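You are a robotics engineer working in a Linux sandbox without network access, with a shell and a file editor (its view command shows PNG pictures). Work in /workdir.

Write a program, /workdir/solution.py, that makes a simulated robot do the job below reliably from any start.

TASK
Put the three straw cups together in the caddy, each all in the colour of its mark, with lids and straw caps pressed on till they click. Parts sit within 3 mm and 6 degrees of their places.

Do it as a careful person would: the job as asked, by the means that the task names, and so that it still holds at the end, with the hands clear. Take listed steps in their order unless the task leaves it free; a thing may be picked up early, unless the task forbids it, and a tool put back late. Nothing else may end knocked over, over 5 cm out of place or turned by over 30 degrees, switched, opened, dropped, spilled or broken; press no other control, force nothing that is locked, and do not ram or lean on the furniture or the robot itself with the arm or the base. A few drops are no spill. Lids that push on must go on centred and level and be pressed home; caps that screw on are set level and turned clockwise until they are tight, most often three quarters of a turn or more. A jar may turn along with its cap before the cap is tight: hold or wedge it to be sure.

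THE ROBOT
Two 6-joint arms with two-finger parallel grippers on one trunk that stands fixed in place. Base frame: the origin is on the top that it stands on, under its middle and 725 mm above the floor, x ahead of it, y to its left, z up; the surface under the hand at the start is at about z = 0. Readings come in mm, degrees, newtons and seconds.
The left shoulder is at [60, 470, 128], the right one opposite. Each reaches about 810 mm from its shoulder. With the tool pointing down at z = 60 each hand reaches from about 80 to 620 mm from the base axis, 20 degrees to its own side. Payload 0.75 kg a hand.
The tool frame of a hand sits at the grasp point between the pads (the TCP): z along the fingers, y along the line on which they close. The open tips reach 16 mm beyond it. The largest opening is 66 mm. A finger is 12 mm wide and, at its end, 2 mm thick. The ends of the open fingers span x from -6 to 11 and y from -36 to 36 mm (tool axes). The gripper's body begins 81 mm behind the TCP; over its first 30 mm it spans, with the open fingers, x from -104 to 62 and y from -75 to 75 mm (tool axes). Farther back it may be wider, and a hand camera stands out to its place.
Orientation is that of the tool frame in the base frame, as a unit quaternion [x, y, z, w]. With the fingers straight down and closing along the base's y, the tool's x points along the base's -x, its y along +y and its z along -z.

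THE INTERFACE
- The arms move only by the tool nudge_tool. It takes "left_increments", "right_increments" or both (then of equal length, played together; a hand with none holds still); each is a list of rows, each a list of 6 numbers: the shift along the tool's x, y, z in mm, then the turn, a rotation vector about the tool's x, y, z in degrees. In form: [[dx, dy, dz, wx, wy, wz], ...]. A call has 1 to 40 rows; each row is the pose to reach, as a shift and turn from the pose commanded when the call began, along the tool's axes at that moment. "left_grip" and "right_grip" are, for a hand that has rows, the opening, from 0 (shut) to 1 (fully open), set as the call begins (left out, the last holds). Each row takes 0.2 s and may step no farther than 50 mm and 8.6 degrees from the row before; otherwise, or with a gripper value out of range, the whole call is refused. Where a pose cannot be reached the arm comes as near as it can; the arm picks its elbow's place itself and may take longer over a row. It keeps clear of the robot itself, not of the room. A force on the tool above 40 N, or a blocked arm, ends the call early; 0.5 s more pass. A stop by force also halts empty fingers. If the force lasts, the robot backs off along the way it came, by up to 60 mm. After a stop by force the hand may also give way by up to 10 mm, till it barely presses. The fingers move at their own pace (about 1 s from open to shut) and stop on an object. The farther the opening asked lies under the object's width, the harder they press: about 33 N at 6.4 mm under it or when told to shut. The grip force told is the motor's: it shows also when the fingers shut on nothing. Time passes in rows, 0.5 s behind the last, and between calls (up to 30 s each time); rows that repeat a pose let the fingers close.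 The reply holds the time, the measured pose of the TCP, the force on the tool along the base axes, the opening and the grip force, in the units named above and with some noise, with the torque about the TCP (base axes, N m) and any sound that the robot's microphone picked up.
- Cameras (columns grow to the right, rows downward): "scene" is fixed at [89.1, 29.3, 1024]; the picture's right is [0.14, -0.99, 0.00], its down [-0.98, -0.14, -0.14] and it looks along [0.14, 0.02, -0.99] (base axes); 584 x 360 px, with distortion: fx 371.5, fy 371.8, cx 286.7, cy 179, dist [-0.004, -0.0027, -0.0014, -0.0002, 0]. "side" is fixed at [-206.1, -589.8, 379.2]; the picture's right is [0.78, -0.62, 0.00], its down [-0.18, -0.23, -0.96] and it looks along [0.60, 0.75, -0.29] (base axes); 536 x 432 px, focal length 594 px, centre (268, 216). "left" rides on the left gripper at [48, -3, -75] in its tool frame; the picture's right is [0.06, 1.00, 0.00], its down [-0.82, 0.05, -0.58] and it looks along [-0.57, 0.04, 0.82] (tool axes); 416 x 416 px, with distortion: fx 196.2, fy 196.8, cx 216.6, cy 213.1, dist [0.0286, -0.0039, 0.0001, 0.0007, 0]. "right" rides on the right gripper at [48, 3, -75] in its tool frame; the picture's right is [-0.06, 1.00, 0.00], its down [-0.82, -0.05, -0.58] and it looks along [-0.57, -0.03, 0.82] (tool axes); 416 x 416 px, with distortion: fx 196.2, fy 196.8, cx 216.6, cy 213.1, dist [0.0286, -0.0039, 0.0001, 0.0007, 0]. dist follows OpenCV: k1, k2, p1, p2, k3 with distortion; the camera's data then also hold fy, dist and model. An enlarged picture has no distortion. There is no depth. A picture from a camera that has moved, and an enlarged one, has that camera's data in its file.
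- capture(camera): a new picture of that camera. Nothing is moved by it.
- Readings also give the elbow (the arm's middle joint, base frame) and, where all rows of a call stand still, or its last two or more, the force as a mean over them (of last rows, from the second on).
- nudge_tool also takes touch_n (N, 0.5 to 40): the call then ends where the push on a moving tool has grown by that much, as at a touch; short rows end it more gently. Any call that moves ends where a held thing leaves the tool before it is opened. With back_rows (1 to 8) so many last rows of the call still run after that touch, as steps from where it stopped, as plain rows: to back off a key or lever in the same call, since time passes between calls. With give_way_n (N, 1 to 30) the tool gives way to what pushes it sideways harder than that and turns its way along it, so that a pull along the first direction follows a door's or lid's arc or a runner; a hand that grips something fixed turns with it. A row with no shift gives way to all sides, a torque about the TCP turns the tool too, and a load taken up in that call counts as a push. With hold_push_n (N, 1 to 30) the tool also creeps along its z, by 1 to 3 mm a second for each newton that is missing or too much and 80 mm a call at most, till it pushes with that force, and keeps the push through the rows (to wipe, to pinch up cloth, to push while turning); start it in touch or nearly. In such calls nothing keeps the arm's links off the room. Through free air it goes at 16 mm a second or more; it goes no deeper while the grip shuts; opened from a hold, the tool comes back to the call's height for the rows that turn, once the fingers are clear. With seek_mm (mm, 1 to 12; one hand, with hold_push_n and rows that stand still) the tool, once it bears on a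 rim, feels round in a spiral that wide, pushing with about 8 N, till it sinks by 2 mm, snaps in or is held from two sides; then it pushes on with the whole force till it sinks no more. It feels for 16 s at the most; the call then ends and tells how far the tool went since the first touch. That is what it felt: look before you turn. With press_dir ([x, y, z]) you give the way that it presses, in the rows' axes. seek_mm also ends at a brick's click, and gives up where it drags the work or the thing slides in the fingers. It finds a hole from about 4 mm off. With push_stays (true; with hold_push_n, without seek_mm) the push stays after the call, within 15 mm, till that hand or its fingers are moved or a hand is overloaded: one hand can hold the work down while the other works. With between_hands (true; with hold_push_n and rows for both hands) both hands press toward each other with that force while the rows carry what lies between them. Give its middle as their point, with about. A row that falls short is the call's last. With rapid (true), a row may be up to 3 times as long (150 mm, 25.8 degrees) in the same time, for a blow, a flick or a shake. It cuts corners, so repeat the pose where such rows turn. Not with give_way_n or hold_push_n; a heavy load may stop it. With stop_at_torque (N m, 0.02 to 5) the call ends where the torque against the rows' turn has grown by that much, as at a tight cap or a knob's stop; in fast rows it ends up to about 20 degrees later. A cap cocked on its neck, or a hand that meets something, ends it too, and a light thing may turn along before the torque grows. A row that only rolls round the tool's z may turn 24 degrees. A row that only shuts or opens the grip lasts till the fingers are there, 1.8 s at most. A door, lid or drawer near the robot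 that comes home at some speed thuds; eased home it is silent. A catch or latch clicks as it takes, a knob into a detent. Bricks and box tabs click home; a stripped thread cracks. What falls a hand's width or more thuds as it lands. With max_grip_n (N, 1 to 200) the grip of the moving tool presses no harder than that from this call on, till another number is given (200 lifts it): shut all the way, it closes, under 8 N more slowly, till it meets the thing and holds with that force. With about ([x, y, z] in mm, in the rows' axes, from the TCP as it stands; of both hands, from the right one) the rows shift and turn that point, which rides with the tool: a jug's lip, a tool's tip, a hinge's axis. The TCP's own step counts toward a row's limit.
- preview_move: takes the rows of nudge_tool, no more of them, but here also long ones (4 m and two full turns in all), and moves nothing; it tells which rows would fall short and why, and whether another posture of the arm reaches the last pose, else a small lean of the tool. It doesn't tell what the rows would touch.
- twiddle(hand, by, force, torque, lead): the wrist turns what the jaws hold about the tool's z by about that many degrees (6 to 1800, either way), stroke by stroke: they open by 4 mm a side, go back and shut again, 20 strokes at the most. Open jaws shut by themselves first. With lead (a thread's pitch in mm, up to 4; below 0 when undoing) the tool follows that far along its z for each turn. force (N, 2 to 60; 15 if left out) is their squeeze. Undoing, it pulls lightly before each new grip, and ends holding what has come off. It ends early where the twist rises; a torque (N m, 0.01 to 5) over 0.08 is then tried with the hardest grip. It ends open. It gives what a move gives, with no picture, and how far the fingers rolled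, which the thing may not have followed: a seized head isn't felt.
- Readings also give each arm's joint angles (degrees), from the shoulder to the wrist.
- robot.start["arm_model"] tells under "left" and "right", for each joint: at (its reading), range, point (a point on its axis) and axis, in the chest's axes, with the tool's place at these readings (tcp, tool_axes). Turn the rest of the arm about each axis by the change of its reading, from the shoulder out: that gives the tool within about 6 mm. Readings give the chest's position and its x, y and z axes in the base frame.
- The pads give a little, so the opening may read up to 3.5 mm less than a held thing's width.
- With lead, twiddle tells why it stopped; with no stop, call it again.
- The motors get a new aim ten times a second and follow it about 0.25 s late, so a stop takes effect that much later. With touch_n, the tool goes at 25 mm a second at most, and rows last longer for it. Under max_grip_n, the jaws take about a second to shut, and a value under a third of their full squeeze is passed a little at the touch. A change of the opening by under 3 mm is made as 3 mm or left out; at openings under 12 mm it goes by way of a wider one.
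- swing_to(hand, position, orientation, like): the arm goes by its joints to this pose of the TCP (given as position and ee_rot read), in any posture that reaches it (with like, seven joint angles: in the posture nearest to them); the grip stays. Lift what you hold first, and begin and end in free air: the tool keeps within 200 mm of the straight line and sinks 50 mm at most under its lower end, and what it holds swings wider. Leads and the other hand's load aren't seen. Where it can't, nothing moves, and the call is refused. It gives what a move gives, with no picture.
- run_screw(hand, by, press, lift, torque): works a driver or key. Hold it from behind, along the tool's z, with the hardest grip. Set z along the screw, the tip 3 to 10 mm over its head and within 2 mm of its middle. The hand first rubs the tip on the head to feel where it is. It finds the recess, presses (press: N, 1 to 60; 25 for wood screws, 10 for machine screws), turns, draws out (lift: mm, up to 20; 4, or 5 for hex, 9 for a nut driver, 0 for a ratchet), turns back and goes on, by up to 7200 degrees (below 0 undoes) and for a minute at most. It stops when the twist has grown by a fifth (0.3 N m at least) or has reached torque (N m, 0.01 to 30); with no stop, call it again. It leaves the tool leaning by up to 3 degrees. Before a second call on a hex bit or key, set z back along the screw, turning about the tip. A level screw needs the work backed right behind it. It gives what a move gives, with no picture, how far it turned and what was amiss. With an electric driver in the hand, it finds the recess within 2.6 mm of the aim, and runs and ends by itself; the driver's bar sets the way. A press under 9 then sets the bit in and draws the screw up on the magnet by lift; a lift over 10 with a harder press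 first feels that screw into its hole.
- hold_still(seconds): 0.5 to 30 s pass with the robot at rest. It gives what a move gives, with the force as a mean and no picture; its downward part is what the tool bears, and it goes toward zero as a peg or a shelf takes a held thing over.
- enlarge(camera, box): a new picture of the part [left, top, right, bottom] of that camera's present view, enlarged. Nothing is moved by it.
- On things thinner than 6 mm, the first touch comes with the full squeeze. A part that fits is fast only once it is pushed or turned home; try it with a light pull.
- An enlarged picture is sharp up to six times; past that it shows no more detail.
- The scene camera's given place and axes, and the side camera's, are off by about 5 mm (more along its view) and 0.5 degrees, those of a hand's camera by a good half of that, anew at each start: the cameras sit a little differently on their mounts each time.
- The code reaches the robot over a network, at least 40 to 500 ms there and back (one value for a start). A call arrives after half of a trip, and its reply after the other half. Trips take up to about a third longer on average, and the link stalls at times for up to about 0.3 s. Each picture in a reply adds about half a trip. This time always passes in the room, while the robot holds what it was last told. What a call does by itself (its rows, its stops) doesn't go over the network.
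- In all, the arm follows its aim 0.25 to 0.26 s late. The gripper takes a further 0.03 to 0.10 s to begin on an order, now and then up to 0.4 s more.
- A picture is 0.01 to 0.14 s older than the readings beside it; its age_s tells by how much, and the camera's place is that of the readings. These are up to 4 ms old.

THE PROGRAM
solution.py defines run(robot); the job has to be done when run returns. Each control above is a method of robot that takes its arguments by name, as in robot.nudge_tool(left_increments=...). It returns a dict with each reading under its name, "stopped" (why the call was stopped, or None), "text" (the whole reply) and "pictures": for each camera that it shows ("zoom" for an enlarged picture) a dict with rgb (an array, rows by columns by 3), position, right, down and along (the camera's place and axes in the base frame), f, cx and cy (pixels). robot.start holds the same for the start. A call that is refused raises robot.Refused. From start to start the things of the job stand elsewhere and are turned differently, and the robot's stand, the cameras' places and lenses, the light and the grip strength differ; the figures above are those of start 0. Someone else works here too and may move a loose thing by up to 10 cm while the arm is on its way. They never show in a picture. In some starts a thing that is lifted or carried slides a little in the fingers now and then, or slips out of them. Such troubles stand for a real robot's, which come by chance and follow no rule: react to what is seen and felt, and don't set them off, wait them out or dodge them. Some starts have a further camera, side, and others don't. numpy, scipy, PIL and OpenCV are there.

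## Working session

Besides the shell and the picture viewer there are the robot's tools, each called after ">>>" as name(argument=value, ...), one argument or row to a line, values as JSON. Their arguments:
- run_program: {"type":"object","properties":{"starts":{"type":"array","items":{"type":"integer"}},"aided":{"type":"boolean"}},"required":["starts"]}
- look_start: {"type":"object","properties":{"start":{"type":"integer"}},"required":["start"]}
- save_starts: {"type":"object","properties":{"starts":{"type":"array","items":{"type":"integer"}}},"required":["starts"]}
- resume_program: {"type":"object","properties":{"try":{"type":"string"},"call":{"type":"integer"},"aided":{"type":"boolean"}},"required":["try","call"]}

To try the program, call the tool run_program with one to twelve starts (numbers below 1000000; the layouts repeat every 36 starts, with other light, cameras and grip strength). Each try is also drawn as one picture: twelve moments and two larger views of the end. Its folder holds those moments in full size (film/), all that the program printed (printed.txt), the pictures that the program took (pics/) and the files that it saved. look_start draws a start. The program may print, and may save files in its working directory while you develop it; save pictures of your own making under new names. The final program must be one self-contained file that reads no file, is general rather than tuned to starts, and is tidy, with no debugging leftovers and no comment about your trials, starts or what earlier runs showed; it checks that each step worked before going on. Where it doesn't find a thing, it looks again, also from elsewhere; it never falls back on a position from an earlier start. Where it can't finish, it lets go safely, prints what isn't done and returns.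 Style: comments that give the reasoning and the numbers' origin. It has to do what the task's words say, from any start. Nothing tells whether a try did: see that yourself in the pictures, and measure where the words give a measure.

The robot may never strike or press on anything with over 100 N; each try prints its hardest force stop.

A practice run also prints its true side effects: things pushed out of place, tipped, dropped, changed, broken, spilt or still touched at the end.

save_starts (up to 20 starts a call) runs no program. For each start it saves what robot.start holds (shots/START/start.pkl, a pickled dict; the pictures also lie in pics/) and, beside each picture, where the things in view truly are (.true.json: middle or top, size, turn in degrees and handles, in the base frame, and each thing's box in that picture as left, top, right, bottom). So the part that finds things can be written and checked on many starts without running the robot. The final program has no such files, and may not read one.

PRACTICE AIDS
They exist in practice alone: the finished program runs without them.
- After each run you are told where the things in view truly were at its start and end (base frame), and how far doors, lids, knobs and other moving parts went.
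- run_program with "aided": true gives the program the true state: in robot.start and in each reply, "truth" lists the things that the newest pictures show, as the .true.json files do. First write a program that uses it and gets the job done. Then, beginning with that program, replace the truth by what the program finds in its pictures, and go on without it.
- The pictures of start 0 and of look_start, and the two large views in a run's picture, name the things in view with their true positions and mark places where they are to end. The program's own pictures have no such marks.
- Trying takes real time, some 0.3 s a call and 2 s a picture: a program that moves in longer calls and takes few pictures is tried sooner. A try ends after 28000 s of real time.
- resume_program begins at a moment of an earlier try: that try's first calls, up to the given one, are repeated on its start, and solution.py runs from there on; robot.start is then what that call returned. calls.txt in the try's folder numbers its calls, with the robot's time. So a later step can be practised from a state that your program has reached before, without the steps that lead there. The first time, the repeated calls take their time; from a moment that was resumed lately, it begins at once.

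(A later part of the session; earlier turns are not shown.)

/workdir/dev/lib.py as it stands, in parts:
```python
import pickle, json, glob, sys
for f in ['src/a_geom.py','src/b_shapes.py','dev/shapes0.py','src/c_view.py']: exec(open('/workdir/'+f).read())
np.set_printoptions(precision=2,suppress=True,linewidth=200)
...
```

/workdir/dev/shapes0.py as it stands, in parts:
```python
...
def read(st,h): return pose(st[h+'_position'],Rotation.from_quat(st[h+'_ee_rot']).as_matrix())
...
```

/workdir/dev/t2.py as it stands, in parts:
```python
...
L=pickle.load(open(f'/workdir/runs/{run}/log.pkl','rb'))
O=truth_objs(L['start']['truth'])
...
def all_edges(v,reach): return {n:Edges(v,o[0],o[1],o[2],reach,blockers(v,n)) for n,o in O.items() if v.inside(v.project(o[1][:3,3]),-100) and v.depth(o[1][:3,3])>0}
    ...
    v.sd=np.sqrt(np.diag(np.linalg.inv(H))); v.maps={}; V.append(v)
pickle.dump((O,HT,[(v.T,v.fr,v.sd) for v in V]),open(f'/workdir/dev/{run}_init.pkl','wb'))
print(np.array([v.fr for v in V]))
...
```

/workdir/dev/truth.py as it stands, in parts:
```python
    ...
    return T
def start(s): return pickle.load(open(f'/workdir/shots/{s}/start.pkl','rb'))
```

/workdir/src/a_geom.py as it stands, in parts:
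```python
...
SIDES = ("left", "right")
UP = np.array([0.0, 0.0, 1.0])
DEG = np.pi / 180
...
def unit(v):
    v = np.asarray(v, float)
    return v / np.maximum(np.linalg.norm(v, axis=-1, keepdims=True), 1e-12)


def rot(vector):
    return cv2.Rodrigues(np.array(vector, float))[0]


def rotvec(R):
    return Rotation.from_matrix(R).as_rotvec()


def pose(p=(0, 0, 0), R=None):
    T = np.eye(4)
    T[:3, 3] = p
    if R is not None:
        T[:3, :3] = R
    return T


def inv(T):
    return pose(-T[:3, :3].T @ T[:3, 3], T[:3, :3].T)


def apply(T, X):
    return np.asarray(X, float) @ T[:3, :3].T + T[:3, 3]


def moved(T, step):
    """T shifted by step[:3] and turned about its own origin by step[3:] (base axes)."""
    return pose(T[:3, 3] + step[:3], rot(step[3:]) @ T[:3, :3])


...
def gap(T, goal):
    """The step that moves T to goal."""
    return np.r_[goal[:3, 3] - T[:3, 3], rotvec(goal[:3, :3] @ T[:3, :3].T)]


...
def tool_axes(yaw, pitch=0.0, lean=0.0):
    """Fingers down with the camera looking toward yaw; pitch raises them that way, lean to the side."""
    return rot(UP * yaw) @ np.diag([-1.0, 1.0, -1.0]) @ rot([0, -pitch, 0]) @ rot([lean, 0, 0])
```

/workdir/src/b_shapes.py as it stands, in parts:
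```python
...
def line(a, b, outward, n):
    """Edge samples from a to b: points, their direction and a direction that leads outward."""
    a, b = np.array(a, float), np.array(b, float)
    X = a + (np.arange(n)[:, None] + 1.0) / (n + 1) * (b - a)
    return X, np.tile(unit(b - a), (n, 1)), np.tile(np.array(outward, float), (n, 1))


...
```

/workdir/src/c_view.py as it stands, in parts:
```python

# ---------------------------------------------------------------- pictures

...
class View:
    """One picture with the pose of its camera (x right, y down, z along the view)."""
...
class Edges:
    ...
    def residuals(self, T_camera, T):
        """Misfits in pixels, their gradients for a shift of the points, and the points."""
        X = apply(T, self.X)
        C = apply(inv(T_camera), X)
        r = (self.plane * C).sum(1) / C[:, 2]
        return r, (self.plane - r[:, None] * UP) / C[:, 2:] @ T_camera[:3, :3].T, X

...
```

View /workdir/dev/m.png

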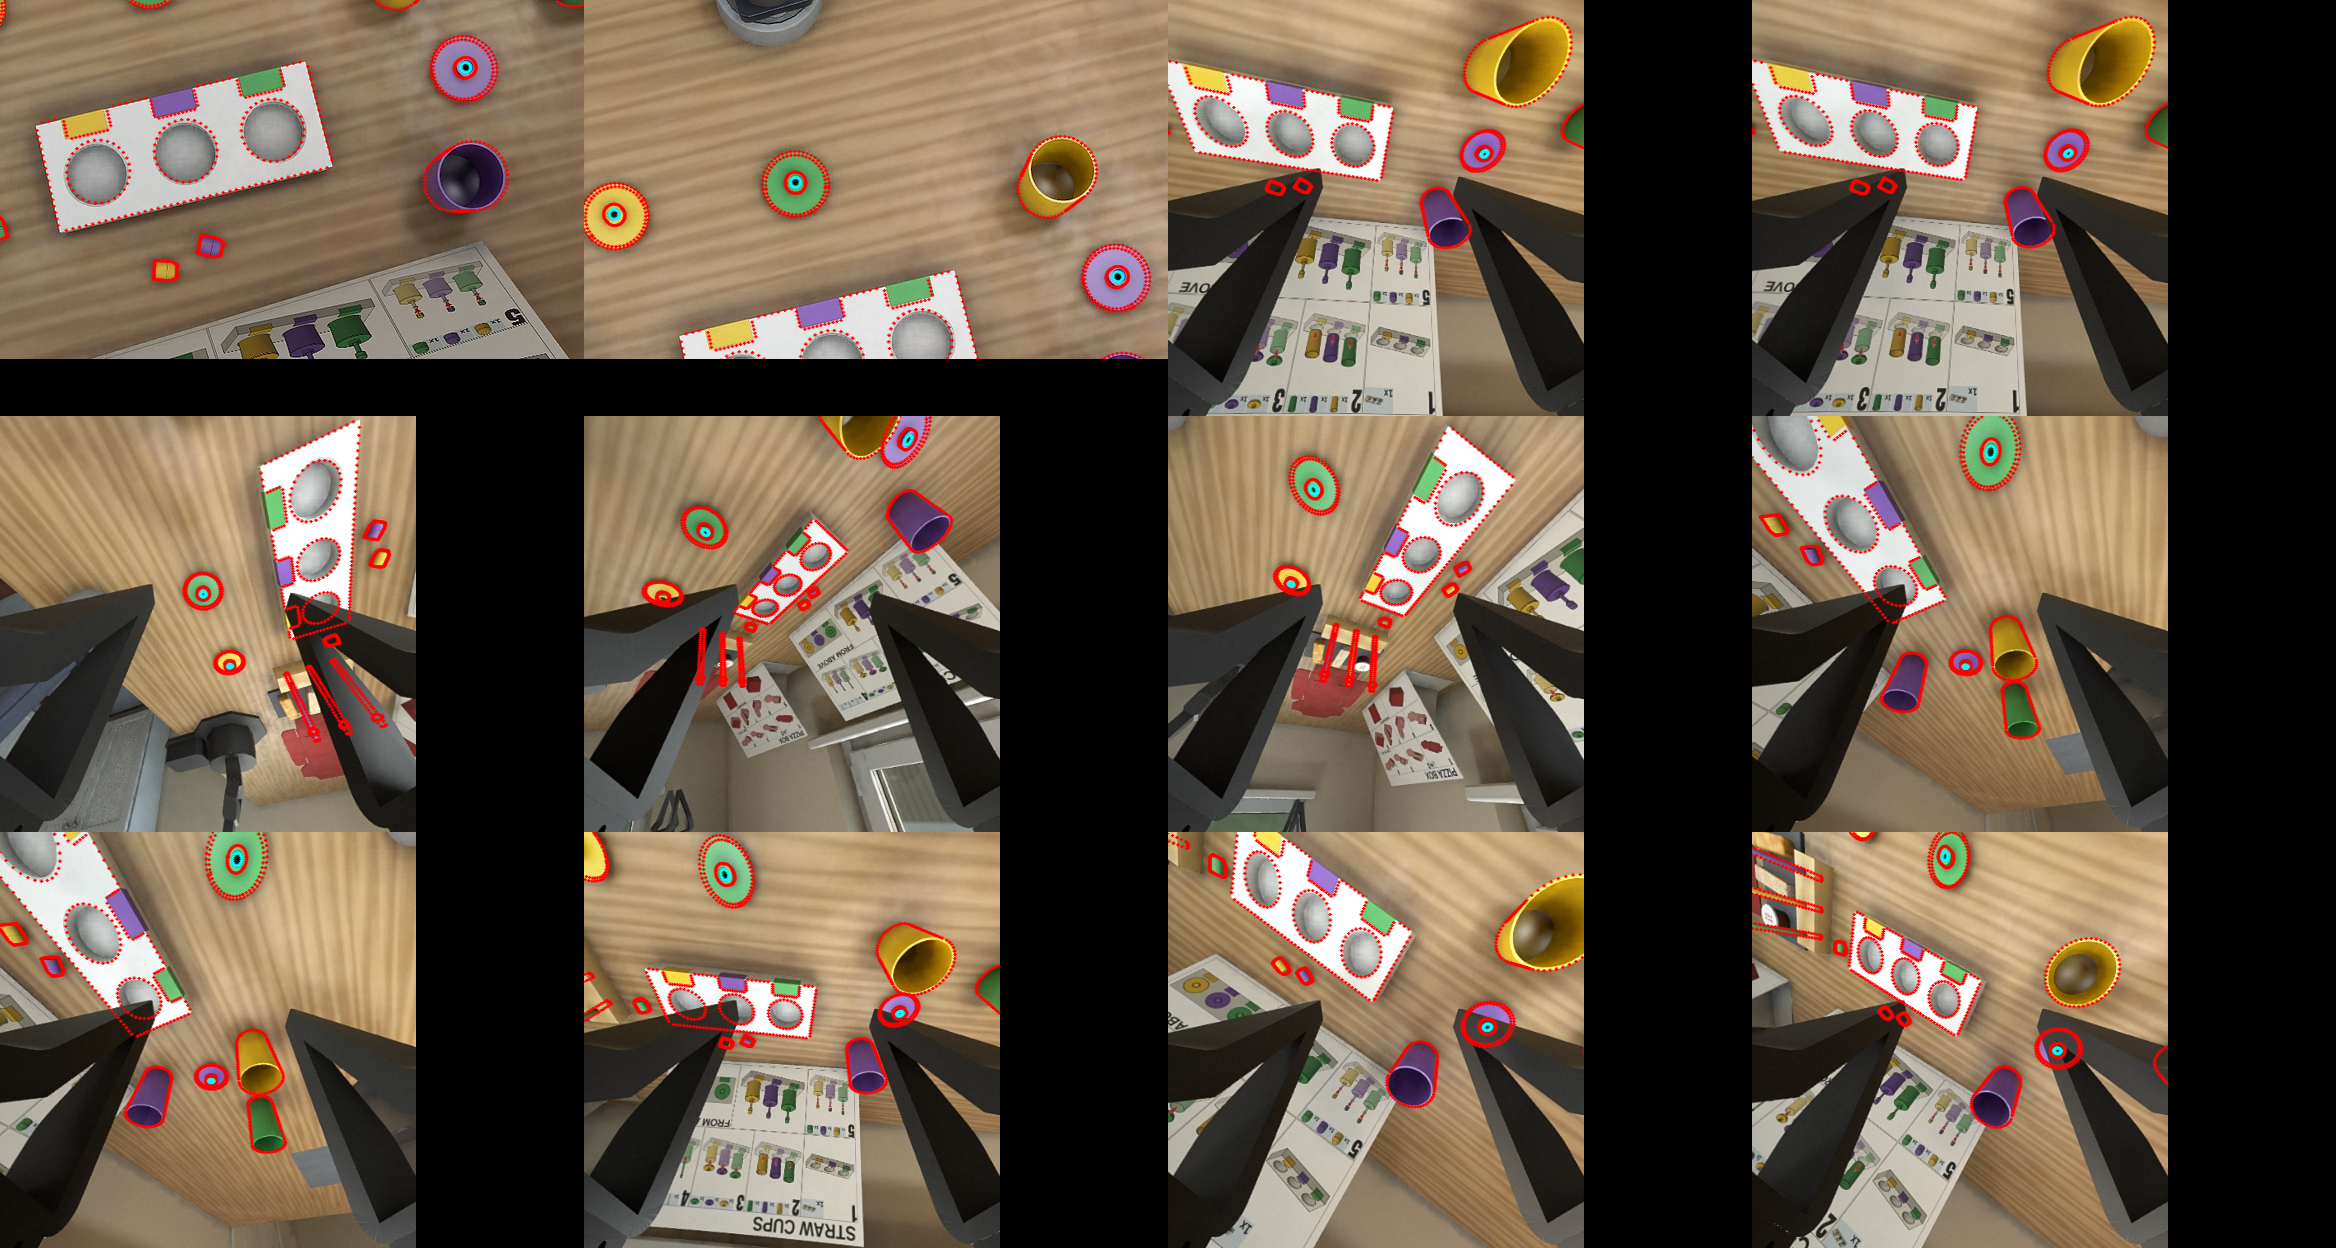

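```bash
cd /workdir; cat > dev/t3.py <<'E'
src=open('/workdir/dev/t2.py').read()
exec(src[:src.index('V=[]')])
O0,HT,TV=pickle.load(open(f'/workdir/dev/{run}_init.pkl','rb'))
V=[]
for e,(T,_,_) in zip(L['log'],TV):
    v=View(e['pic'],e['cam']); v.st=e['st']; v.T=T; V.append(v)
names=list(O); T0={n:O[n][1].copy() for n in names}
def basis(n,X):
    r=np.hypot(X[:,0],X[:,1]); er=unit(X*[1,1,0]); z=X[:,2]; ez=np.tile(UP,(len(X),1)); B={}
    m=lambda k:np.asarray(k,float)[:,None]
    if n.endswith('beaker'): B={'b_r0':er*m(1-z/88),'b_r1':er*m(z/88),'b_z1':ez*m(z>87)}
    elif n.endswith('lid'): B={'l_r':er*m(r>29),'l_z0':ez*m((r>29)&(z<10)),'l_z1':ez*m((r>29)&(z>11)),'l_hr':er*m(r<6),'l_hz':ez*m(r<6),'l_pr':er*m((z<8)&(z>5)),'l_pr0':er*m(z<1)}
    elif n.endswith('cap'): B={'c_r':er*m(r>8.4),'c_r1':er*m(z>19),'c_z':ez*m((z>14.9)&(z<15.1))}
    elif n.endswith('straw'): B={'s_r':er*m((r<4.2)&(r>3.5)),'s_cr':er*m(r>6.9),'s_cz':ez*m(r>6.9)}
    else:
        ex=np.tile([1.,0,0],(len(X),1));ey=np.tile([0,1.,0],(len(X),1))
        i=np.clip(np.round(X[:,0]/80),-1,1); rel=X-np.c_[i*80,np.full(len(X),5),z]
        well=np.abs(np.linalg.norm(rel,axis=1)-28)<.01; endx=np.abs(X[:,0])>124.9; endy=np.abs(X[:,1])>48.9
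        mark=~well&~endx&~endy
        B={'k_L':ex*m(endx*np.sign(X[:,0])),'k_W':ey*m(endy*np.sign(X[:,1])),'k_p':ex*m(well*i),'k_pm':ex*m(mark*i),'k_wy':ey*m(well),'k_wr':unit(rel)*m(well),'k_wz':ez*m(well),'k_mw':ex*m(mark*np.sign(rel[:,0])*(np.abs(rel[:,0])>19.9)),'k_m0':ey*m(mark*(X[:,1]>-29.1)),'k_mz':ez*m(mark)}
    return B
keys=sorted({k for n in names for k in basis(n,np.ones((1,3)))})+['bias_'+k for k in('caddy','beaker','lid','cap','straw')]
nv=len(V);no=len(names);N=6*nv+6*no+len(keys); sp=np.zeros(len(keys))
E=[all_edges(v,3) for v in V]
for it in range(8):
    H=np.zeros((N,N));g=np.zeros(N);rs=[]
    for i,v in enumerate(V):
        s=slice(6*i,6*i+6); P=np.diag([1/30**2]*3+[1/.2**2]*3); H[s,s]+=P; g[s]+=P@gap(v.T,v.given)
        for n,e in E[i].items():
            if not len(e.X): continue
            j=names.index(n);T=O[n][1]; r,G,X=e.residuals(v.T,T)
            Jo=np.c_[G,np.cross(X-T[:3,3],G)]; Jc=-np.c_[G,np.cross(X-v.T[:3,3],G)]
            Js=np.zeros((len(r),len(keys)))
            for k,b in basis(n,e.X).items(): Js[:,keys.index(k)]=(G*(b@T[:3,:3].T)).sum(1)
            Js[:,keys.index('bias_'+n.split()[-1])]=1
            r=r+Js@sp; w=e.weight/(1+(r/(1.5 if it<3 else .6))**2)**2/.3**2/max(1,len(r)/40); rs.append(r)
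            J=np.c_[Jc,Jo,Js]; idx=np.r_[6*i:6*i+6,6*nv+6*j:6*nv+6*j+6,N-len(keys):N]
            H[np.ix_(idx,idx)]+=J.T@(J*w[:,None]); g[idx]-=J.T@(w*r)
    for j,n in enumerate(names):
        s=slice(6*nv+6*j,6*nv+6*j+6); sd=[.3,.3,.03,.001,.001,.01] if not n.endswith('straw') else [.5,.5,.2,.01,.01,.01]
        if n.endswith('cap'): sd=[.5,.5,.1,.01,.01,.01]
        P=np.diag(1/np.array(sd)**2); H[s,s]+=P; g[s]+=P@gap(O[n][1],T0[n])
    s=slice(N-len(keys),N); H[s,s]+=np.eye(len(keys))/4; g[s]-=sp/4
    d=np.linalg.solve(H,g)
    for i,v in enumerate(V): v.T=moved(v.T,d[6*i:6*i+6])
    for j,n in enumerate(names): O[n][1]=moved(O[n][1],d[6*nv+6*j:6*nv+6*j+6])
    sp+=d[s]
sd=np.sqrt(np.diag(np.linalg.inv(H)))
print(run,'median abs',np.median(np.abs(np.concatenate(rs))))
print(' '.join(f'{k}={a:.2f}({b:.2f})' for k,a,b in zip(keys,sp,sd[s])))
pickle.dump([(v.camera,v.T,v.given,v.st,sd[6*i:6*i+6]) for i,v in enumerate(V)],open(f'/workdir/dev/{run}_ba.pkl','wb'))
E
python3 dev/t3.py 005_start3 & python3 dev/t3.py 005_start6; wait
cat > dev/t4.py <<'E'
exec(open('/workdir/dev/lib.py').read())
D=pickle.load(open(f'/workdir/dev/{sys.argv[1]}_ba.pkl','rb'))
for cam,T,G,st,sd in D[:30]:
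    if cam=='scene': d=gap(G,T); print(d[:3],d[3:]/DEG); continue
    R=read(st,cam); Tt=T@inv(G)@R; d=gap(R,Tt)
    print(cam[0],np.array(st[cam+'_joint angles'])[[0,1,3,4,5,6]].round(0),'base',d[:3].round(1),(d[3:]/DEG).round(1),'tool',(R[:3,:3].T@d[:3]).round(1),(R[:3,:3].T@d[3:]/DEG).round(1),sd[:3].max().round(1))
E
python3 dev/t4.py 005_start6
```

```text
005_start6 median abs 0.19223882017886207
b_r0=-0.24(0.03) b_r1=-0.40(0.03) b_z1=-0.98(0.08) c_r=-0.08(0.01) c_r1=-0.40(0.03) c_z=0.05(0.13) k_L=0.42(0.06) k_W=0.17(0.04) k_m0=-1.34(0.06) k_mw=-0.15(0.04) k_mz=0.04(0.07) k_p=2.27(0.04) k_pm=2.27(0.04) k_wr=-0.83(0.04) k_wy=0.73(0.04) k_wz=-2.11(0.06) l_hr=-0.04(0.02) l_hz=-1.03(0.07) l_pr=1.48(0.03) l_pr0=-0.62(0.09) l_r=-0.25(0.02) l_z0=-0.12(0.07) l_z1=-2.43(0.07) s_cr=0.07(0.01) s_cz=0.98(0.05) s_r=0.26(0.01) bias_caddy=-0.00(0.02) bias_beaker=-0.02(0.02) bias_lid=0.05(0.02) bias_cap=-0.43(0.01) bias_straw=-0.45(0.01)
005_start3 median abs 0.19603537073422223
b_r0=0.53(0.04) b_r1=-0.20(0.03) b_z1=-0.94(0.07) c_r=0.13(0.02) c_r1=-0.70(0.04) c_z=-0.21(0.15) k_L=0.23(0.06) k_W=0.20(0.04) k_m0=-1.39(0.04) k_mw=-0.16(0.03) k_mz=-0.08(0.06) k_p=2.10(0.04) k_pm=2.16(0.04) k_wr=-0.58(0.03) k_wy=1.18(0.03) k_wz=-2.01(0.05) l_hr=-0.08(0.02) l_hz=-0.53(0.06) l_pr=1.41(0.03) l_pr0=-1.39(0.08) l_r=-0.26(0.02) l_z0=0.21(0.06) l_z1=-1.94(0.06) s_cr=0.08(0.03) s_cz=1.63(0.08) s_r=0.25(0.02) bias_caddy=-0.05(0.02) bias_beaker=-0.43(0.02) bias_lid=-0.01(0.01) bias_cap=-0.26(0.01) bias_straw=-0.41(0.02)
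[-3.63 -6.89  4.26] [-0.1   0.19  0.27]
[-6.15 -4.03  4.39] [-0.28  0.07  0.28]
[-5.54 -2.59  4.29] [-0.34  0.1   0.24]
[-8.48 -8.46  1.91] [-0.03 -0.06  0.25]
[-6.74 -1.92  4.8 ] [-0.39  0.05  0.25]
l [ 40.  10.  69.  -1. 101.  57.] base [ 4.3 -0.7  3.1] [ 4.1 -2.4  0.5] tool [-4.  -1.8 -3. ] [-3.2 -3.5 -0.4] 0.5
l [ 40.  10.  68.  -1. 102.  57.] base [ 4.5 -0.1  3.1] [ 4.  -2.4  0.4] tool [-4.3 -1.3 -3. ] [-3.1 -3.4 -0.4] 0.5
l [ 57.  24.  59. -12.  86.  92.] base [ 2.5 -2.8  3.3] [ 3.2 -3.8  0.2] tool [-1.  -4.3 -2.3] [-0.4 -4.8  0.8] 0.4
l [ 68. -10. 111. -25.  64.  15.] base [ 4.  -1.8  4.8] [ 2.2 -4.2 -1.3] tool [-4.7  3.9 -2.3] [-4.1 -0.8  2.6] 0.3
l [ 24. -17. 117.  39.  63.  75.] base [-2.1  0.9 -6.4] [ 4.7 -1.1 -1.8] tool [-3.1  4.3  4.2] [-2.3 -3.9  2.4] 0.2
l [ 54.  24.  58.   0.  98. -32.] base [2.5 1.3 1.5] [ 3.3 -3.6  0.3] tool [ 1.1  2.6 -1.5] [-3.8  3.1 -0.2] 0.3
l [ 54.  24.  58.  -0.  98. -33.] base [2.9 1.6 1.6] [ 3.3 -3.6  0.3] tool [ 1.4  3.  -1.6] [-3.8  3.1 -0.2] 0.3
l [ 20. -11. 104.  30.  73.  84.] base [-1.   1.2 -4.6] [ 4.9 -1.2 -1.1] tool [-2.7  2.4  3.2] [-1.4 -4.6  1.8] 0.4
l [ 82.  -4.  89. -23.  85.  31.] base [ 3.2 -1.7  4. ] [ 1.2 -4.8  0. ] tool [-4.4  2.2 -2.1] [-4.3 -2.3  1. ] 0.3
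l [65. 21. 58.  1. 89. -4.] base [ 2.4  1.  -1.3] [ 2.6 -4.   0.3] tool [0.3 2.7 1.2] [-4.6  1.   0.6] 0.4
l [ 55.   8.  77.   1.  95. -79.] base [4.9 1.  1.4] [ 3.7 -3.7 -0.1] tool [ 4.1  2.8 -1.5] [-0.1  5.3 -0. ] 0.5
l [ 54.   6.  78.   1.  96. -80.] base [4.6 1.1 1.4] [ 3.8 -3.7  0. ] tool [ 4.   2.5 -1.5] [-0.   5.3 -0.1] 0.5
l [  47.    2.   79.   -5.   88. -103.] base [4.4 1.3 3.2] [ 3.9 -2.8  0.3] tool [ 4.9  1.6 -2.3] [1.9 4.4 0.7] 0.3
l [  29.  -10.  101.   12.   82. -114.] base [ 3.2  3.4 -0.6] [ 4.9 -1.7 -0.7] tool [ 4.7 -0.8 -0.2] [3.  4.2 1.1] 0.3
l [ 78. -11. 108. -24.  74. -26.] base [ 6.1 -1.7  5.6] [ 1.7 -4.5 -0.9] tool [ 0.6  8.1 -2.4] [-3.8  2.4  1.8] 0.4
l [ 59.  21.  68.  -0.  92. -10.] base [3.5 1.1 1. ] [ 3.1 -4.  -0.3] tool [-0.2  3.7 -1. ] [-4.8  1.4  0.3] 0.2
l [ 58.  21.  67.  -0.  92. -10.] base [3.5 1.3 1.1] [ 3.1 -3.9 -0.3] tool [-0.1  3.8 -1.1] [-4.7  1.5  0.3] 0.2
l [ 53.  -3.  95. -11.  66. -35.] base [2.3 1.2 2.1] [ 3.1 -3.5 -0.5] tool [ 0.8  3.  -1.3] [-3.2  2.6  2.3] 0.4
l [ 58. -17. 104. -13.  77. -83.] base [5.8 1.4 4.8] [ 3.3 -3.7 -0.2] tool [ 6.2  3.6 -2.8] [0.1 4.6 1.6] 0.3
l [25. -9. 91. 14. 93. 55.] base [1.3 1.7 0.1] [ 4.8 -1.7  0.1] tool [-1.9  0.9 -0.6] [-3.5 -3.7  0.3] 0.6
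l [50. 12. 76.  0. 90. 74.] base [ 3.6 -1.3  2.4] [ 3.9 -3.4 -0.3] tool [-2.8 -2.7 -2.4] [-2.1 -4.7  0.4] 0.7
l [50. 13. 76. -0. 91. 74.] base [ 4.5 -1.3  2.8] [ 3.9 -3.3 -0.3] tool [-3.6 -3.1 -2.8] [-2.2 -4.6  0.4] 0.6
l [ 16. -25. 122.  44.  82.  66.] base [-2.3  3.  -7.8] [ 5.  -0.8 -1.6] tool [-5.5  5.4  3.9] [-3.1 -4.1  1. ] 0.3
l [ 52. -37. 134.   1.  31. 175.] base [ 0.8 -1.7 -0.5] [ 3.6 -2.9 -1.2] tool [0.7 0.3 1.8] [ 1.7 -1.2  4.3] 0.3
l [ 52. -37. 134.   0.  30. 176.] base [ 1.1 -2.  -0.4] [ 3.6 -2.9 -1.3] tool [1.1 0.3 2. ] [ 1.6 -1.2  4.3] 0.3
```

```bash
cd /workdir; cat > dev/t5.py <<'E'
exec(open('/workdir/dev/lib.py').read())
from scipy.optimize import least_squares
class Chain:
    def __init__(s,m):
        k=[0,1,3,4,5,6]; s.at=np.array(m['at'])[k]*DEG; s.pt=np.array(m['point'])[k]+[0,0,128]; s.ax=unit(np.array(m['axis'])[k])
        u,_,vt=np.linalg.svd(np.array(m['tool_axes']).T); s.T0=pose(np.array(m['tcp'])+[0,0,128],u@vt)
    def fk(s,q,full=False):
        T=np.eye(4);P=[];A=[]
        for a,p,d in zip(s.ax,s.pt,q-s.at):
            P.append(apply(T,p));A.append(T[:3,:3]@a); R=rot(a*d); T=T@pose(p-R@p,R)
        return (T@s.T0,np.array(P),np.array(A)) if full else T@s.T0
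    def tau(s,q):
        T,P,A=s.fk(q,True)
        ms=[(0.8,(P[1]+P[2])/2,1),(0.75,P[2]*.4+P[4]*.6,2),(0.9,P[4]+T[:3,2]*80,4)]
        return np.array([sum(np.dot(A[j],np.cross(c-P[j],-UP*9.81*m))/1000 for m,c,l in ms if l>=j or (l==4 and j<5)) for j in range(6)])
if __name__=='__main__':
  for run in sys.argv[1:]:
    L=pickle.load(open(f'/workdir/runs/{run}/log.pkl','rb'))
    D=pickle.load(open(f'/workdir/dev/{run}_ba.pkl','rb'))
    for h in SIDES:
        C=Chain(L['start']['arm_model'][h]); d=[x for x in D if x[0]==h]
        Q=np.array([np.array(x[3][h+'_joint angles'])[[0,1,3,4,5,6]]*DEG for x in d])
        e=np.array([gap(C.fk(q),read(x[3],h)) for q,x in zip(Q,d)]); print(run,h,'fk vs read',e[:,:3].mean(0),e[:,:3].std(0),e[:,3:].std(0)/DEG)
        M=[inv(read(x[3],h))@x[2] for x in d]; print('  given mount',np.mean(M,0)[:3].round(4).tolist(),np.std(M,0)[:3,3])
        M0=M[0]; tau=np.array([C.tau(q) for q in Q])
        def res(p,use):
            p=p*use; out=[]
            for q,t,x in zip(Q,tau,d):
                T=C.fk(q+p[:6]*DEG+p[6:12]*t*DEG+p[24:30]*DEG*(q-Q.mean(0))); T=moved(T,np.r_[0,0,0,0,0,0]); T=pose(p[18:21],rot(p[21:24]*DEG))@T
                # keep the fine reading
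                T=T@inv(C.fk(q))@read(x[3],h) if False else T
                T=T@pose(p[12:15],rot(p[15:18]*DEG))
                g=gap(T,x[1]@inv(M0)); out.append(np.r_[g[:3],g[3:]/DEG*4])
            return np.r_[np.concatenate(out),p*.02]
        for name,idx in (('off',range(6)),('off+tool',list(range(6))+list(range(12,18))),('+sag',list(range(18))),('+base',range(24)),('+gain',range(30))):
            use=np.zeros(30);use[list(idx)]=1
            r=least_squares(res,np.zeros(30),args=(use,),loss='soft_l1'); f=r.fun[:-30].reshape(-1,6)
            print('  ',name,'rms',np.sqrt((f[:,:3]**2).mean(0)),np.sqrt((f[:,3:]**2).mean(0))/4,'\n       ',[ (r.x*use)[i:i+6].round(2).tolist() for i in range(0,30,6) if use[i]])
E
python3 dev/t5.py 005_start6 005_start3
```

```text
005_start6 left fk vs read [-0.02 -0.02  0.01] [0.2  0.24 0.24] [0.05 0.05 0.07]
  given mount [[0.0585, -0.817, -0.5737, 47.6624], [0.9983, 0.0477, 0.0338, -3.0538], [-0.0003, -0.5747, 0.8184, -75.4862]] [0.55 0.62 0.36]
   off rms [1.32 1.65 1.58] [0.32 0.25 0.28] 
        [[1.89, 0.79, -1.16, -4.94, 1.22, 1.22]]
   off+tool rms [1.36 1.33 1.53] [0.28 0.24 0.19] 
        [[1.83, 0.95, -0.91, -4.98, 0.89, 0.61], [1.26, -0.43, -2.5, 0.11, -0.08, -0.59]]
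   +sag rms [1.36 1.13 1.26] [0.23 0.31 0.18] 
        [[1.81, 1.22, -4.29, -4.98, 0.9, 0.6], [-0.0, -0.03, 0.84, -0.85, -0.66, 0.0], [1.41, -0.45, -2.99, 0.11, -0.08, -0.6]]
   +base rms [0.86 0.67 0.68] [0.17 0.19 0.11] 
        [[0.75, 0.36, 0.28, -4.35, 0.54, 0.34], [0.0, -0.01, 0.0, -0.07, -0.21, -0.0], [1.43, -0.31, -3.55, 0.07, -0.13, -0.36], [-0.46, -3.41, -2.96, 0.26, -0.63, -0.48]]
   +gain rms [0.78 0.72 0.61] [0.16 0.19 0.11] 
        [[0.86, -1.24, 1.68, -4.32, 0.59, 0.33], [-0.0, 0.29, -0.42, 0.36, 0.23, -0.0], [1.44, -0.31, -3.34, 0.07, -0.12, -0.39], [-0.32, -2.15, -3.97, 0.4, -0.55, -0.38], [-0.01, -1.51, 0.41, 0.43, 0.3, 0.0]]
005_start6 right fk vs read [-0.05  0.06 -0.03] [0.26 0.23 0.35] [0.06 0.06 0.05]
  given mount [[-0.0609, -0.8168, -0.5737, 47.6602], [0.9981, -0.0505, -0.0342, 2.9123], [-0.0011, -0.5747, 0.8183, -74.3947]] [0.97 0.83 0.3 ]
   off rms [4.84 3.6  2.22] [0.31 0.42 0.17] 
        [[0.32, -0.6, 0.41, -0.69, 0.24, 0.06]]
   off+tool rms [0.51 0.55 0.5 ] [0.14 0.14 0.17] 
        [[0.23, -0.27, 0.48, -0.59, -0.36, -0.04], [6.17, -3.07, -2.83, 0.51, 0.09, -0.02]]
   +sag rms [0.53 0.55 0.48] [0.12 0.11 0.17] 
        [[0.24, -0.18, 0.03, -0.62, -0.4, -0.01], [0.0, -0.01, 0.12, -0.57, -0.21, -0.0], [6.17, -3.09, -3.27, 0.5, 0.09, -0.05]]
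   +base rms [0.47 0.55 0.47] [0.11 0.11 0.16] 
        [[0.1, 0.26, -0.13, -0.57, -0.27, -0.07], [0.0, -0.01, 0.13, -0.17, -0.09, 0.0], [6.18, -3.1, -2.8, 0.5, 0.08, -0.07], [-0.17, 1.15, 2.52, 0.39, -0.29, 0.04]]
   +gain rms [0.46 0.55 0.49] [0.1  0.11 0.15] 
        [[0.01, 0.15, 0.18, -0.59, -0.04, -0.08], [-0.0, 0.0, 0.03, -2.03, -0.39, 0.0], [6.21, -3.13, -2.48, 0.5, 0.08, -0.05], [-0.16, 1.12, 1.45, 0.36, -0.35, 0.11], [0.12, 0.05, 0.09, -1.21, -0.23, 0.04]]
005_start3 left fk vs read [ 0.03 -0.07 -0.09] [0.23 0.2  0.28] [0.07 0.05 0.05]
  given mount [[0.0585, -0.8168, -0.5739, 47.4873], [0.9983, 0.0475, 0.0341, -2.7905], [-0.0006, -0.5749, 0.8182, -75.4278]] [0.4  0.3  0.23]
   off rms [2.25 1.13 1.64] [0.47 0.33 0.23] 
        [[0.74, 0.13, 0.84, -0.49, -1.56, -1.27]]
   off+tool rms [0.83 0.66 1.77] [0.26 0.27 0.16] 
        [[0.84, -0.21, 0.59, -0.71, -0.99, -0.57], [-1.03, -2.08, 4.4, 0.25, 0.34, 0.58]]
   +sag rms [0.8  0.73 1.4 ] [0.24 0.21 0.16] 
        [[0.85, -1.11, 0.78, -0.74, -0.97, -0.56], [0.0, 0.13, -0.06, -0.13, 0.3, -0.0], [-1.07, -2.06, 4.5, 0.28, 0.38, 0.57]]
   +base rms [0.36 0.25 0.48] [0.09 0.08 0.08] 
        [[0.25, 0.29, -0.19, 0.02, -0.77, -0.91], [0.0, 0.01, 0.04, 0.19, 0.01, -0.0], [-0.89, -1.84, 4.6, 0.23, 0.39, 0.91], [0.04, 0.54, -1.99, 0.15, -0.77, 0.19]]
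   +gain rms [0.36 0.27 0.44] [0.09 0.08 0.08] 
        [[0.28, -1.42, 1.56, 0.08, -0.81, -0.89], [0.0, 0.27, -0.41, 1.2, 0.3, 0.0], [-0.91, -1.82, 4.02, 0.23, 0.39, 0.9], [0.12, 1.15, -3.11, 0.25, -0.74, 0.19], [-0.03, -1.42, 0.13, 0.78, 0.06, 0.02]]
005_start3 right fk vs read [-0.08  0.04 -0.08] [0.25 0.19 0.25] [0.06 0.06 0.07]
  given mount [[-0.0606, -0.8164, -0.5743, 47.3329], [0.9982, -0.0498, -0.0346, 3.0076], [-0.0004, -0.5753, 0.8179, -74.4302]] [0.45 0.59 0.25]
   off rms [0.82 0.61 0.57] [0.19 0.24 0.08] 
        [[-1.24, -0.6, 0.23, 3.0, 0.36, 1.0]]
   off+tool rms [0.65 0.54 0.55] [0.13 0.14 0.1 ] 
        [[-1.22, -0.65, 0.46, 2.98, 0.12, 0.51], [-0.23, 0.28, -0.84, 0.08, 0.24, 0.5]]
   +sag rms [0.63 0.52 0.51] [0.12 0.15 0.1 ] 
        [[-1.22, -0.7, 1.0, 2.99, 0.13, 0.5], [0.0, 0.0, -0.14, 0.27, 0.09, 0.0], [-0.27, 0.32, -0.68, 0.08, 0.24, 0.51]]
   +base rms [0.44 0.4  0.34] [0.09 0.11 0.06] 
        [[-0.89, -0.31, 0.11, 2.71, 0.38, 0.66], [0.0, -0.0, -0.04, 0.05, -0.1, -0.0], [-0.16, 0.43, -1.33, 0.08, 0.24, 0.66], [0.2, -0.75, 0.55, 0.28, 0.12, -0.01]]
   +gain rms [0.45 0.37 0.33] [0.09 0.11 0.06] 
        [[-0.92, 0.68, -0.75, 2.69, 0.54, 0.65], [0.0, -0.18, 0.15, -1.13, -0.35, 0.0], [-0.16, 0.44, -0.78, 0.08, 0.25, 0.67], [0.21, -0.72, 0.05, 0.24, 0.13, 0.01], [0.13, 1.05, 0.02, -0.77, -0.12, 0.02]]
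```

```bash
cd /workdir; cat > dev/t6.py <<'E'
src=open('/workdir/dev/t5.py').read(); exec(src[:src.index("if __name__")])
MM={}
for h in SIDES:
    M=[]
    for s in range(36):
        d=pickle.load(open(f'/workdir/shots/{s}/start.pkl','rb'))
        C=Chain(d['arm_model'][h]); M.append(inv(C.T0)@View(d['pictures'][h],h).given)
    MM[h]=np.mean(M,0); print(h,MM[h][:3].round(4).tolist(),np.std(M,0)[:3,3]); u,_,vt=np.linalg.svd(MM[h][:3,:3]); MM[h][:3,:3]=u@vt
for run in sys.argv[1:]:
    L=pickle.load(open(f'/workdir/runs/{run}/log.pkl','rb'))
    D=pickle.load(open(f'/workdir/dev/{run}_ba.pkl','rb'))
    for h in SIDES:
        C=Chain(L['start']['arm_model'][h]); d=[x for x in D if x[0]==h]
        Q=np.array([np.array(x[3][h+'_joint angles'])[[0,1,3,4,5,6]]*DEG for x in d])
        dQ=np.sign(np.diff(np.vstack([Q[:1],Q]),axis=0))
        M0=MM[h]; tau=np.array([C.tau(q) for q in Q]); F=[inv(C.fk(q))@x[2]@inv(M0) for q,x in zip(Q,d)]
        def res(pp,idx):
            p=np.zeros(60);p[idx]=pp; out=[]
            for q,t,x,f,dq in zip(Q,tau,d,F,dQ):
                qq=q+(p[:6]+p[6:12]*t+p[24:30]*(q-Q.mean(0))+p[30:36]*dq+p[36:42]*np.tanh(t/.1))*DEG
                T,P,A=C.fk(qq,True)
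                T[:3,3]+=unit(P[2]-P[1])*p[42]+unit(P[4]-P[2])*p[43]+A[1]*p[44]+A[2]*0
                T=pose(p[18:21],rot(p[21:24]*DEG))@T@f@pose(p[12:15],rot(p[15:18]*DEG))
                g=gap(T,x[1]@inv(M0)); out.append(np.r_[g[:3],g[3:]/DEG*4])
            return np.r_[np.concatenate(out),pp*.05]
        b=list(range(6))+list(range(12,18)); R=lambda a,b:list(range(a,b))
        print(run,h)
        for name,idx in (('off+tool',b),('sag',b+R(6,12)),('base',b+R(18,24)),('gain',b+R(24,30)),('base+dir',b+R(18,24)+R(30,36)),('base+load',b+R(18,24)+R(36,42)),('base+len',b+R(18,24)+R(42,45)),('base+sag',b+R(18,24)+R(6,12))):
            r=least_squares(res,np.zeros(len(idx)),args=(idx,),loss='soft_l1'); f=r.fun[:-len(idx)].reshape(-1,6)
            print('  ',name,np.sqrt((f[:,:3]**2).mean(0)),np.sqrt((f[:,3:]**2).mean(0))/4,r.x[-6:])
E
python3 dev/t6.py 005_start6 005_start3
```

```text
left [[0.0601, -0.8168, -0.5738, 47.5922], [0.9982, 0.0491, 0.0346, -2.8303], [-0.0001, -0.5748, 0.8183, -75.3583]] [0.49 0.39 0.31]
right [[-0.0595, -0.8168, -0.5738, 47.5799], [0.9982, -0.0488, -0.0341, 2.8411], [-0.0001, -0.5749, 0.8182, -74.351]] [0.59 0.55 0.16]
005_start6 left
   off+tool [1.04 1.35 1.58] [0.24 0.25 0.12] [ 1.81 -0.5  -2.19  0.12 -0.07 25.88]
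   sag [1.02 1.18 1.25] [0.21 0.29 0.13] [ 0.   -0.02  1.04 -0.42 -0.51  0.  ]
   base [0.71 0.61 0.61] [0.15 0.17 0.06] [-0.27 -2.22 -5.43  0.43 -0.59 -0.55]
   gain [0.89 1.   1.13] [0.18 0.36 0.16] [-0.56 -0.13  0.36  0.38  0.27  0.  ]
   base+dir [0.71 0.63 0.52] [0.14 0.17 0.06] [ 0.   -0.    0.05  0.    0.01 -0.01]
   base+load [0.71 0.61 0.61] [0.15 0.17 0.06] [-0.    0.08  0.03  0.02  0.02  0.  ]
   base+len [0.7 0.6 0.6] [0.15 0.17 0.06] [ 0.43 -0.56 -0.53  0.21  0.52 -0.8 ]
   base+sag [0.71 0.62 0.6 ] [0.15 0.17 0.06] [-0.   -0.    0.13  0.13 -0.05  0.  ]
005_start6 right
   off+tool [0.34 0.23 0.35] [0.06 0.08 0.04] [ 4.94 -1.64 -1.37  0.21 -0.11  1.19]
   sag [0.33 0.24 0.32] [0.06 0.07 0.04] [ 0.   -0.01  0.11 -0.05 -0.09  0.  ]
   base [0.31 0.25 0.32] [0.05 0.07 0.03] [ 0.04 -0.16 -0.31  0.07 -0.15  0.17]
   gain [0.32 0.24 0.32] [0.06 0.07 0.04] [ 0.06 -0.1  -0.05  0.07 -0.03 -0.01]
   base+dir [0.3  0.25 0.32] [0.06 0.07 0.03] [ 0.    0.    0.   -0.01 -0.   -0.01]
   base+load [0.3  0.24 0.32] [0.06 0.07 0.03] [ 0.   -0.05  0.08  0.03  0.01  0.  ]
   base+len [0.31 0.24 0.33] [0.05 0.07 0.03] [ 0.04 -0.17  0.15 -0.19  0.11 -0.54]
   base+sag [0.3  0.24 0.32] [0.05 0.07 0.03] [-0.   -0.01  0.08  0.05 -0.09  0.  ]
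005_start3 left
   off+tool [0.79 0.74 1.66] [0.25 0.28 0.14] [-0.9  -2.66  4.54  0.13  0.29 12.11]
   sag [0.75 0.83 1.3 ] [0.23 0.23 0.13] [-0.    0.13  0.04 -0.08  0.38  0.  ]
   base [0.31 0.31 0.36] [0.08 0.07 0.04] [ 0.05  0.65 -4.22  0.31 -0.65  0.28]
   gain [0.79 0.74 1.28] [0.21 0.25 0.12] [ 0.37  0.61 -0.12  0.19 -0.5  -0.  ]
   base+dir [0.31 0.31 0.35] [0.08 0.07 0.04] [-0.   -0.01 -0.01  0.   -0.02 -0.01]
   base+load [0.32 0.3  0.36] [0.08 0.07 0.04] [-0.    0.1  -0.08 -0.    0.02  0.  ]
   base+len [0.32 0.31 0.36] [0.08 0.07 0.04] [ 0.32 -0.65  0.29  0.12  0.22 -0.08]
   base+sag [0.32 0.3  0.35] [0.08 0.07 0.04] [0.   0.   0.11 0.02 0.   0.  ]
005_start3 right
   off+tool [0.64 0.51 0.6 ] [0.13 0.13 0.08] [-0.    1.24 -0.27 -0.07  0.32 10.98]
   sag [0.62 0.46 0.5 ] [0.11 0.14 0.08] [ 0.    0.01 -0.25  0.55  0.32  0.  ]
   base [0.42 0.36 0.27] [0.09 0.11 0.06] [ 0.31 -1.82  0.09  0.07  0.27 -0.14]
   gain [0.52 0.46 0.53] [0.12 0.14 0.08] [ 0.2   0.05 -0.12 -0.32 -0.19  0.  ]
   base+dir [0.4  0.36 0.27] [0.09 0.11 0.05] [ 0.   -0.01 -0.01 -0.    0.01 -0.01]
   base+load [0.42 0.36 0.26] [0.09 0.11 0.06] [-0.   -0.23 -0.04  0.03  0.01  0.  ]
   base+len [0.41 0.36 0.27] [0.09 0.11 0.06] [ 0.07  0.27 -0.14 -0.06  0.13  0.11]
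   base+sag [0.42 0.37 0.25] [0.09 0.11 0.06] [ 0.    0.   -0.12  0.21  0.12  0.  ]
```

```bash
cd /workdir; cat > src/d_chain.py <<'E'


# ---------------------------------------------------------------- kinematics

JOINTS = [0, 1, 3, 4, 5, 6]     # the third of the seven readings is no joint


def wrapped(angle):
    return (angle + np.pi) % (2 * np.pi) - np.pi


class Chain:
    """An arm as its readings tell it: waist, shoulder, elbow and a wrist whose three axes meet."""

    def __init__(self, model, chest):
        self.limits = np.array(model["range"])[JOINTS] * DEG
        self.points = np.array(model["point"])[JOINTS] + chest
        self.axes = unit(np.array(model["axis"])[JOINTS])
        u, _, vt = np.linalg.svd(np.array(model["tool_axes"]).T)
        self.tool = pose(np.array(model["tcp"]) + chest, u @ vt)
        # From here on the model holds at all joints 0, where forearm and tool are in line.
        self.tool, self.points, self.axes = self.frames(-np.array(model["at"])[JOINTS] * DEG)
        self.hand_length = np.linalg.norm(self.tool[:3, 3] - self.points[4])

    def frames(self, q):
        """The tool's pose, and a point on each joint's axis with its direction."""
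        R, p = np.eye(3), np.zeros(3)
        points, axes = np.empty((6, 3)), np.empty((6, 3))
        for j in range(6):
            points[j], axes[j] = R @ self.points[j] + p, R @ self.axes[j]
            R = R @ rot(self.axes[j] * q[j])
            p = points[j] - R @ self.points[j]
        return pose(p, R) @ self.tool, points, axes

    def forward(self, q):
        return self.frames(q)[0]

    def jacobian(self, q):
        T, points, axes = self.frames(q)
        return np.vstack([np.cross(axes, T[:3, 3] - points).T, axes.T])

    def inverse(self, T):
        """Joint angles with the elbow up and the wrist bent forward, or None out of range."""
        def angle(a, b, axis):
            a, b = a - axis * (a @ axis), b - axis * (b @ axis)
            return np.arctan2(np.cross(a, b) @ axis, a @ b)

        shoulder, elbow, wrist, axes = self.points[1], self.points[2], self.points[4], self.axes
        aim = T[:3, 3] - self.hand_length * T[:3, 2] - shoulder
        upper, fore = elbow - shoulder, wrist - elbow
        cosine = (aim @ aim - upper @ upper - fore @ fore) / 2 / np.linalg.norm(upper) / np.linalg.norm(fore)
        if abs(cosine) > 0.995:
            return None
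        q = np.zeros(6)
        q[0] = angle(np.cross(axes[1], UP) * np.sign(axes[1, 1]), aim, axes[0])
        q[2] = np.sign(axes[2, 1]) * np.arccos(cosine) - angle(upper, fore, axes[2])
        R = rot(axes[0] * q[0])
        q[1] = angle(upper + rot(axes[2] * q[2]) @ fore, R.T @ aim, axes[1])
        R = (R @ rot(axes[1] * q[1]) @ rot(axes[2] * q[2])).T @ T[:3, :3] @ self.tool[:3, :3].T
        pointing = R @ self.tool[:3, 2]
        q[4] = np.arccos(np.clip(pointing @ self.tool[:3, 2], -1, 1))
        q[3] = angle(rot(axes[4] * q[4]) @ self.tool[:3, 2], pointing, axes[3])
        q[5] = rotvec((rot(axes[3] * q[3]) @ rot(axes[4] * q[4])).T @ R) @ axes[5]
        return q

    def margin(self, q):
        """Degrees to the nearest end of a joint, or to the straight wrist."""
        return min((q - self.limits[:, 0]).min(), (self.limits[:, 1] - q).min(), q[4] - 10 * DEG) / DEG
E
sed -i "s#'src/c_view.py'\]#'src/c_view.py','src/d_chain.py']#" dev/lib.py
python3 - <<'E'
exec(open('/workdir/dev/lib.py').read())
d=pickle.load(open('/workdir/shots/0/start.pkl','rb'))
rng=np.random.default_rng(0)
for h in SIDES:
    C=Chain(d['arm_model'][h],np.array([0,0,128.])); print(C.points,C.axes,C.tool,C.hand_length)
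    w=0
    for i in range(200):
        q=np.array([rng.uniform(-10,100),rng.uniform(-30,40),rng.uniform(40,130),rng.uniform(-150,150),rng.uniform(15,120),rng.uniform(-170,170)])*DEG
        q2=C.inverse(C.forward(q)); w=max(w,np.abs(q2-q).max()/DEG)
    print(w)
for s in (2,8,9,14,15,16,17,18,23,27,28,32,33):
    for f in glob.glob(f'/workdir/shots/{s}/pics/*.true.json'):
        t=[t for t in json.load(open(f))['things'] if 'leaflet' in t['name']]
        if t: print(s,{k:v for k,v in t[0].items() if k not in('box','name')}); break
E
cat > dev/e3.py <<'E'
import pickle
def run(robot):
    st=robot.start; log=[]
    rng=np.random.default_rng(0)
    rd=lambda st,h: pose(st[h+'_position'],Rotation.from_quat(st[h+'_ee_rot']).as_matrix())
    CH={h:Chain(st['arm_model'][h],np.array([0,0,128.])) for h in SIDES}
    cmd={h:rd(st,h) for h in SIDES}
    def goq(h,q,tag,hold=0):
        C=CH[h]; q0=C.inverse(cmd[h]); T1=C.forward(q); d=gap(cmd[h],T1)
        n=int(np.ceil(max(np.linalg.norm(d[:3])/30,np.abs(q-q0).sum()/DEG/8,1)))
        Ts=[C.forward(q0+(q-q0)*(i+1)/n) for i in range(n)]
        for k in range(0,n,40):
            rows=[]
            for T in Ts[k:k+40]:
                D=inv(cmd[h])@T; rows.append(np.r_[D[:3,3],rotvec(D[:3,:3])/DEG].tolist())
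            r=robot.nudge_tool(**{h+'_increments':rows}); cmd[h]=T
        if r['stopped']: print(r['stopped'])
        r2=robot.hold_still(seconds=1.0) if hold else r
        log.append((h,tag,q,{k:v for k,v in r.items() if k.startswith(h)},{k:v for k,v in r2.items() if k.startswith(h)}))
    for h,sg in(('right',-1),('left',1)): goq(h,CH[h].inverse(pose([300,sg*520,330],tool_axes(0))),'park')
    for h,sg in(('left',1),('right',-1)):
        for T in (pose([300,sg*50,220],tool_axes(0)),pose([370,sg*50,230],tool_axes(0,80*DEG))):
            q=CH[h].inverse(T); goq(h,q,'go',1)
            # all joints at once, triangular
            amp=np.array([.15,.15,.2,.25,.25,.25])*DEG
            for k in [1]*8+[-1]*12+[1]*6:
                q=q+k*amp; goq(h,q,'tri',k==-1)
        for k in range(14):
            T=pose([rng.uniform(200,380),sg*rng.uniform(-80,300),rng.uniform(200,280)],tool_axes(rng.uniform(-50,50)*DEG,rng.uniform(0,40)*DEG))
            q=CH[h].inverse(T)
            if q is not None and CH[h].margin(q)>5: goq(h,q,'rand',1)
        goq(h,CH[h].inverse(pose([300,sg*520,330],tool_axes(0))),'park')
    pickle.dump((st['arm_model'],log),open('log.pkl','wb'))
E
cat src/a_geom.py src/d_chain.py dev/e3.py > solution.py
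```

```text
[[ 60.   470.    80.  ]
 [ 60.   470.   128.  ]
 [119.53 469.96 428.07]
 [119.53 470.   628.07]
 [119.52 469.99 728.04]
 [119.48 469.95 832.84]] [[ 0.  0. -1.]
 [-0.  1.  0.]
 [-0.  1.  0.]
 [ 0.  0. -1.]
 [-0.  1. -0.]
 [ 0.  0. -1.]] [[  1.     0.    -0.   119.36]
 [ -0.     1.    -0.   469.98]
 [  0.     0.     1.   927.85]
 [  0.     0.     0.     1.  ]] 199.8130417782967
0.24179880030121487
[[  60.   -470.     80.  ]
 [  60.   -470.    128.  ]
 [ 119.51 -469.99  428.08]
 [ 119.53 -469.98  628.02]
 [ 119.54 -469.98  728.07]
 [ 119.46 -470.    832.77]] [[ 0.  0.  1.]
 [ 0.  1.  0.]
 [ 0.  1.  0.]
 [-0.  0.  1.]
 [ 0.  1. -0.]
 [-0.  0.  1.]] [[   1.     -0.     -0.    119.46]
 [   0.      1.      0.   -470.04]
 [   0.     -0.      1.    927.78]
 [   0.      0.      0.      1.  ]] 199.70982544499864
226.85823070729882
2 {'centre': [609.0, -89.0, 133.0], 'size': [420.0, 193.0, 265.0], 'yaw': -91.0, 'tilt': 0, 'foot_top_z': [0.0, 265.0]}
8 {'centre': [607.0, -16.0, 133.0], 'size': [420.0, 193.0, 265.0], 'yaw': -88.0, 'tilt': 0, 'foot_top_z': [0.0, 265.0]}
9 {'centre': [573.0, 152.0, 133.0], 'size': [420.0, 193.0, 265.0], 'yaw': -90.0, 'tilt': 0, 'foot_top_z': [0.0, 265.0]}
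14 {'centre': [606.0, -18.0, 133.0], 'size': [420.0, 193.0, 265.0], 'yaw': -91.0, 'tilt': 0, 'foot_top_z': [0.0, 265.0]}
15 {'centre': [597.0, 7.0, 133.0], 'size': [420.0, 193.0, 265.0], 'yaw': -89.0, 'tilt': 0, 'foot_top_z': [0.0, 265.0]}
16 {'centre': [613.0, 20.0, 133.0], 'size': [420.0, 193.0, 265.0], 'yaw': -91.0, 'tilt': 0, 'foot_top_z': [0.0, 265.0]}
17 {'centre': [615.0, -3.0, 133.0], 'size': [420.0, 193.0, 265.0], 'yaw': -90.0, 'tilt': 0, 'foot_top_z': [0.0, 265.0]}
18 {'centre': [587.0, -30.0, 133.0], 'size': [420.0, 193.0, 265.0], 'yaw': -84.0, 'tilt': 0, 'foot_top_z': [0.0, 265.0]}
23 {'centre': [606.0, 120.0, 133.0], 'size': [420.0, 193.0, 265.0], 'yaw': -88.0, 'tilt': 0, 'foot_top_z': [0.0, 265.0]}
27 {'centre': [604.0, 57.0, 133.0], 'size': [420.0, 193.0, 265.0], 'yaw': -90.0, 'tilt': 0, 'foot_top_z': [0.0, 265.0]}
28 {'centre': [605.0, -46.0, 133.0], 'size': [420.0, 193.0, 265.0], 'yaw': -91.0, 'tilt': 0, 'foot_top_z': [0.0, 265.0]}
32 {'centre': [611.0, -40.0, 133.0], 'size': [420.0, 193.0, 265.0], 'yaw': -92.0, 'tilt': 0, 'foot_top_z': [0.0, 265.0]}
33 {'centre': [604.0, -88.0, 133.0], 'size': [420.0, 193.0, 265.0], 'yaw': -90.0, 'tilt': 0, 'foot_top_z': [0.0, 265.0]}
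```

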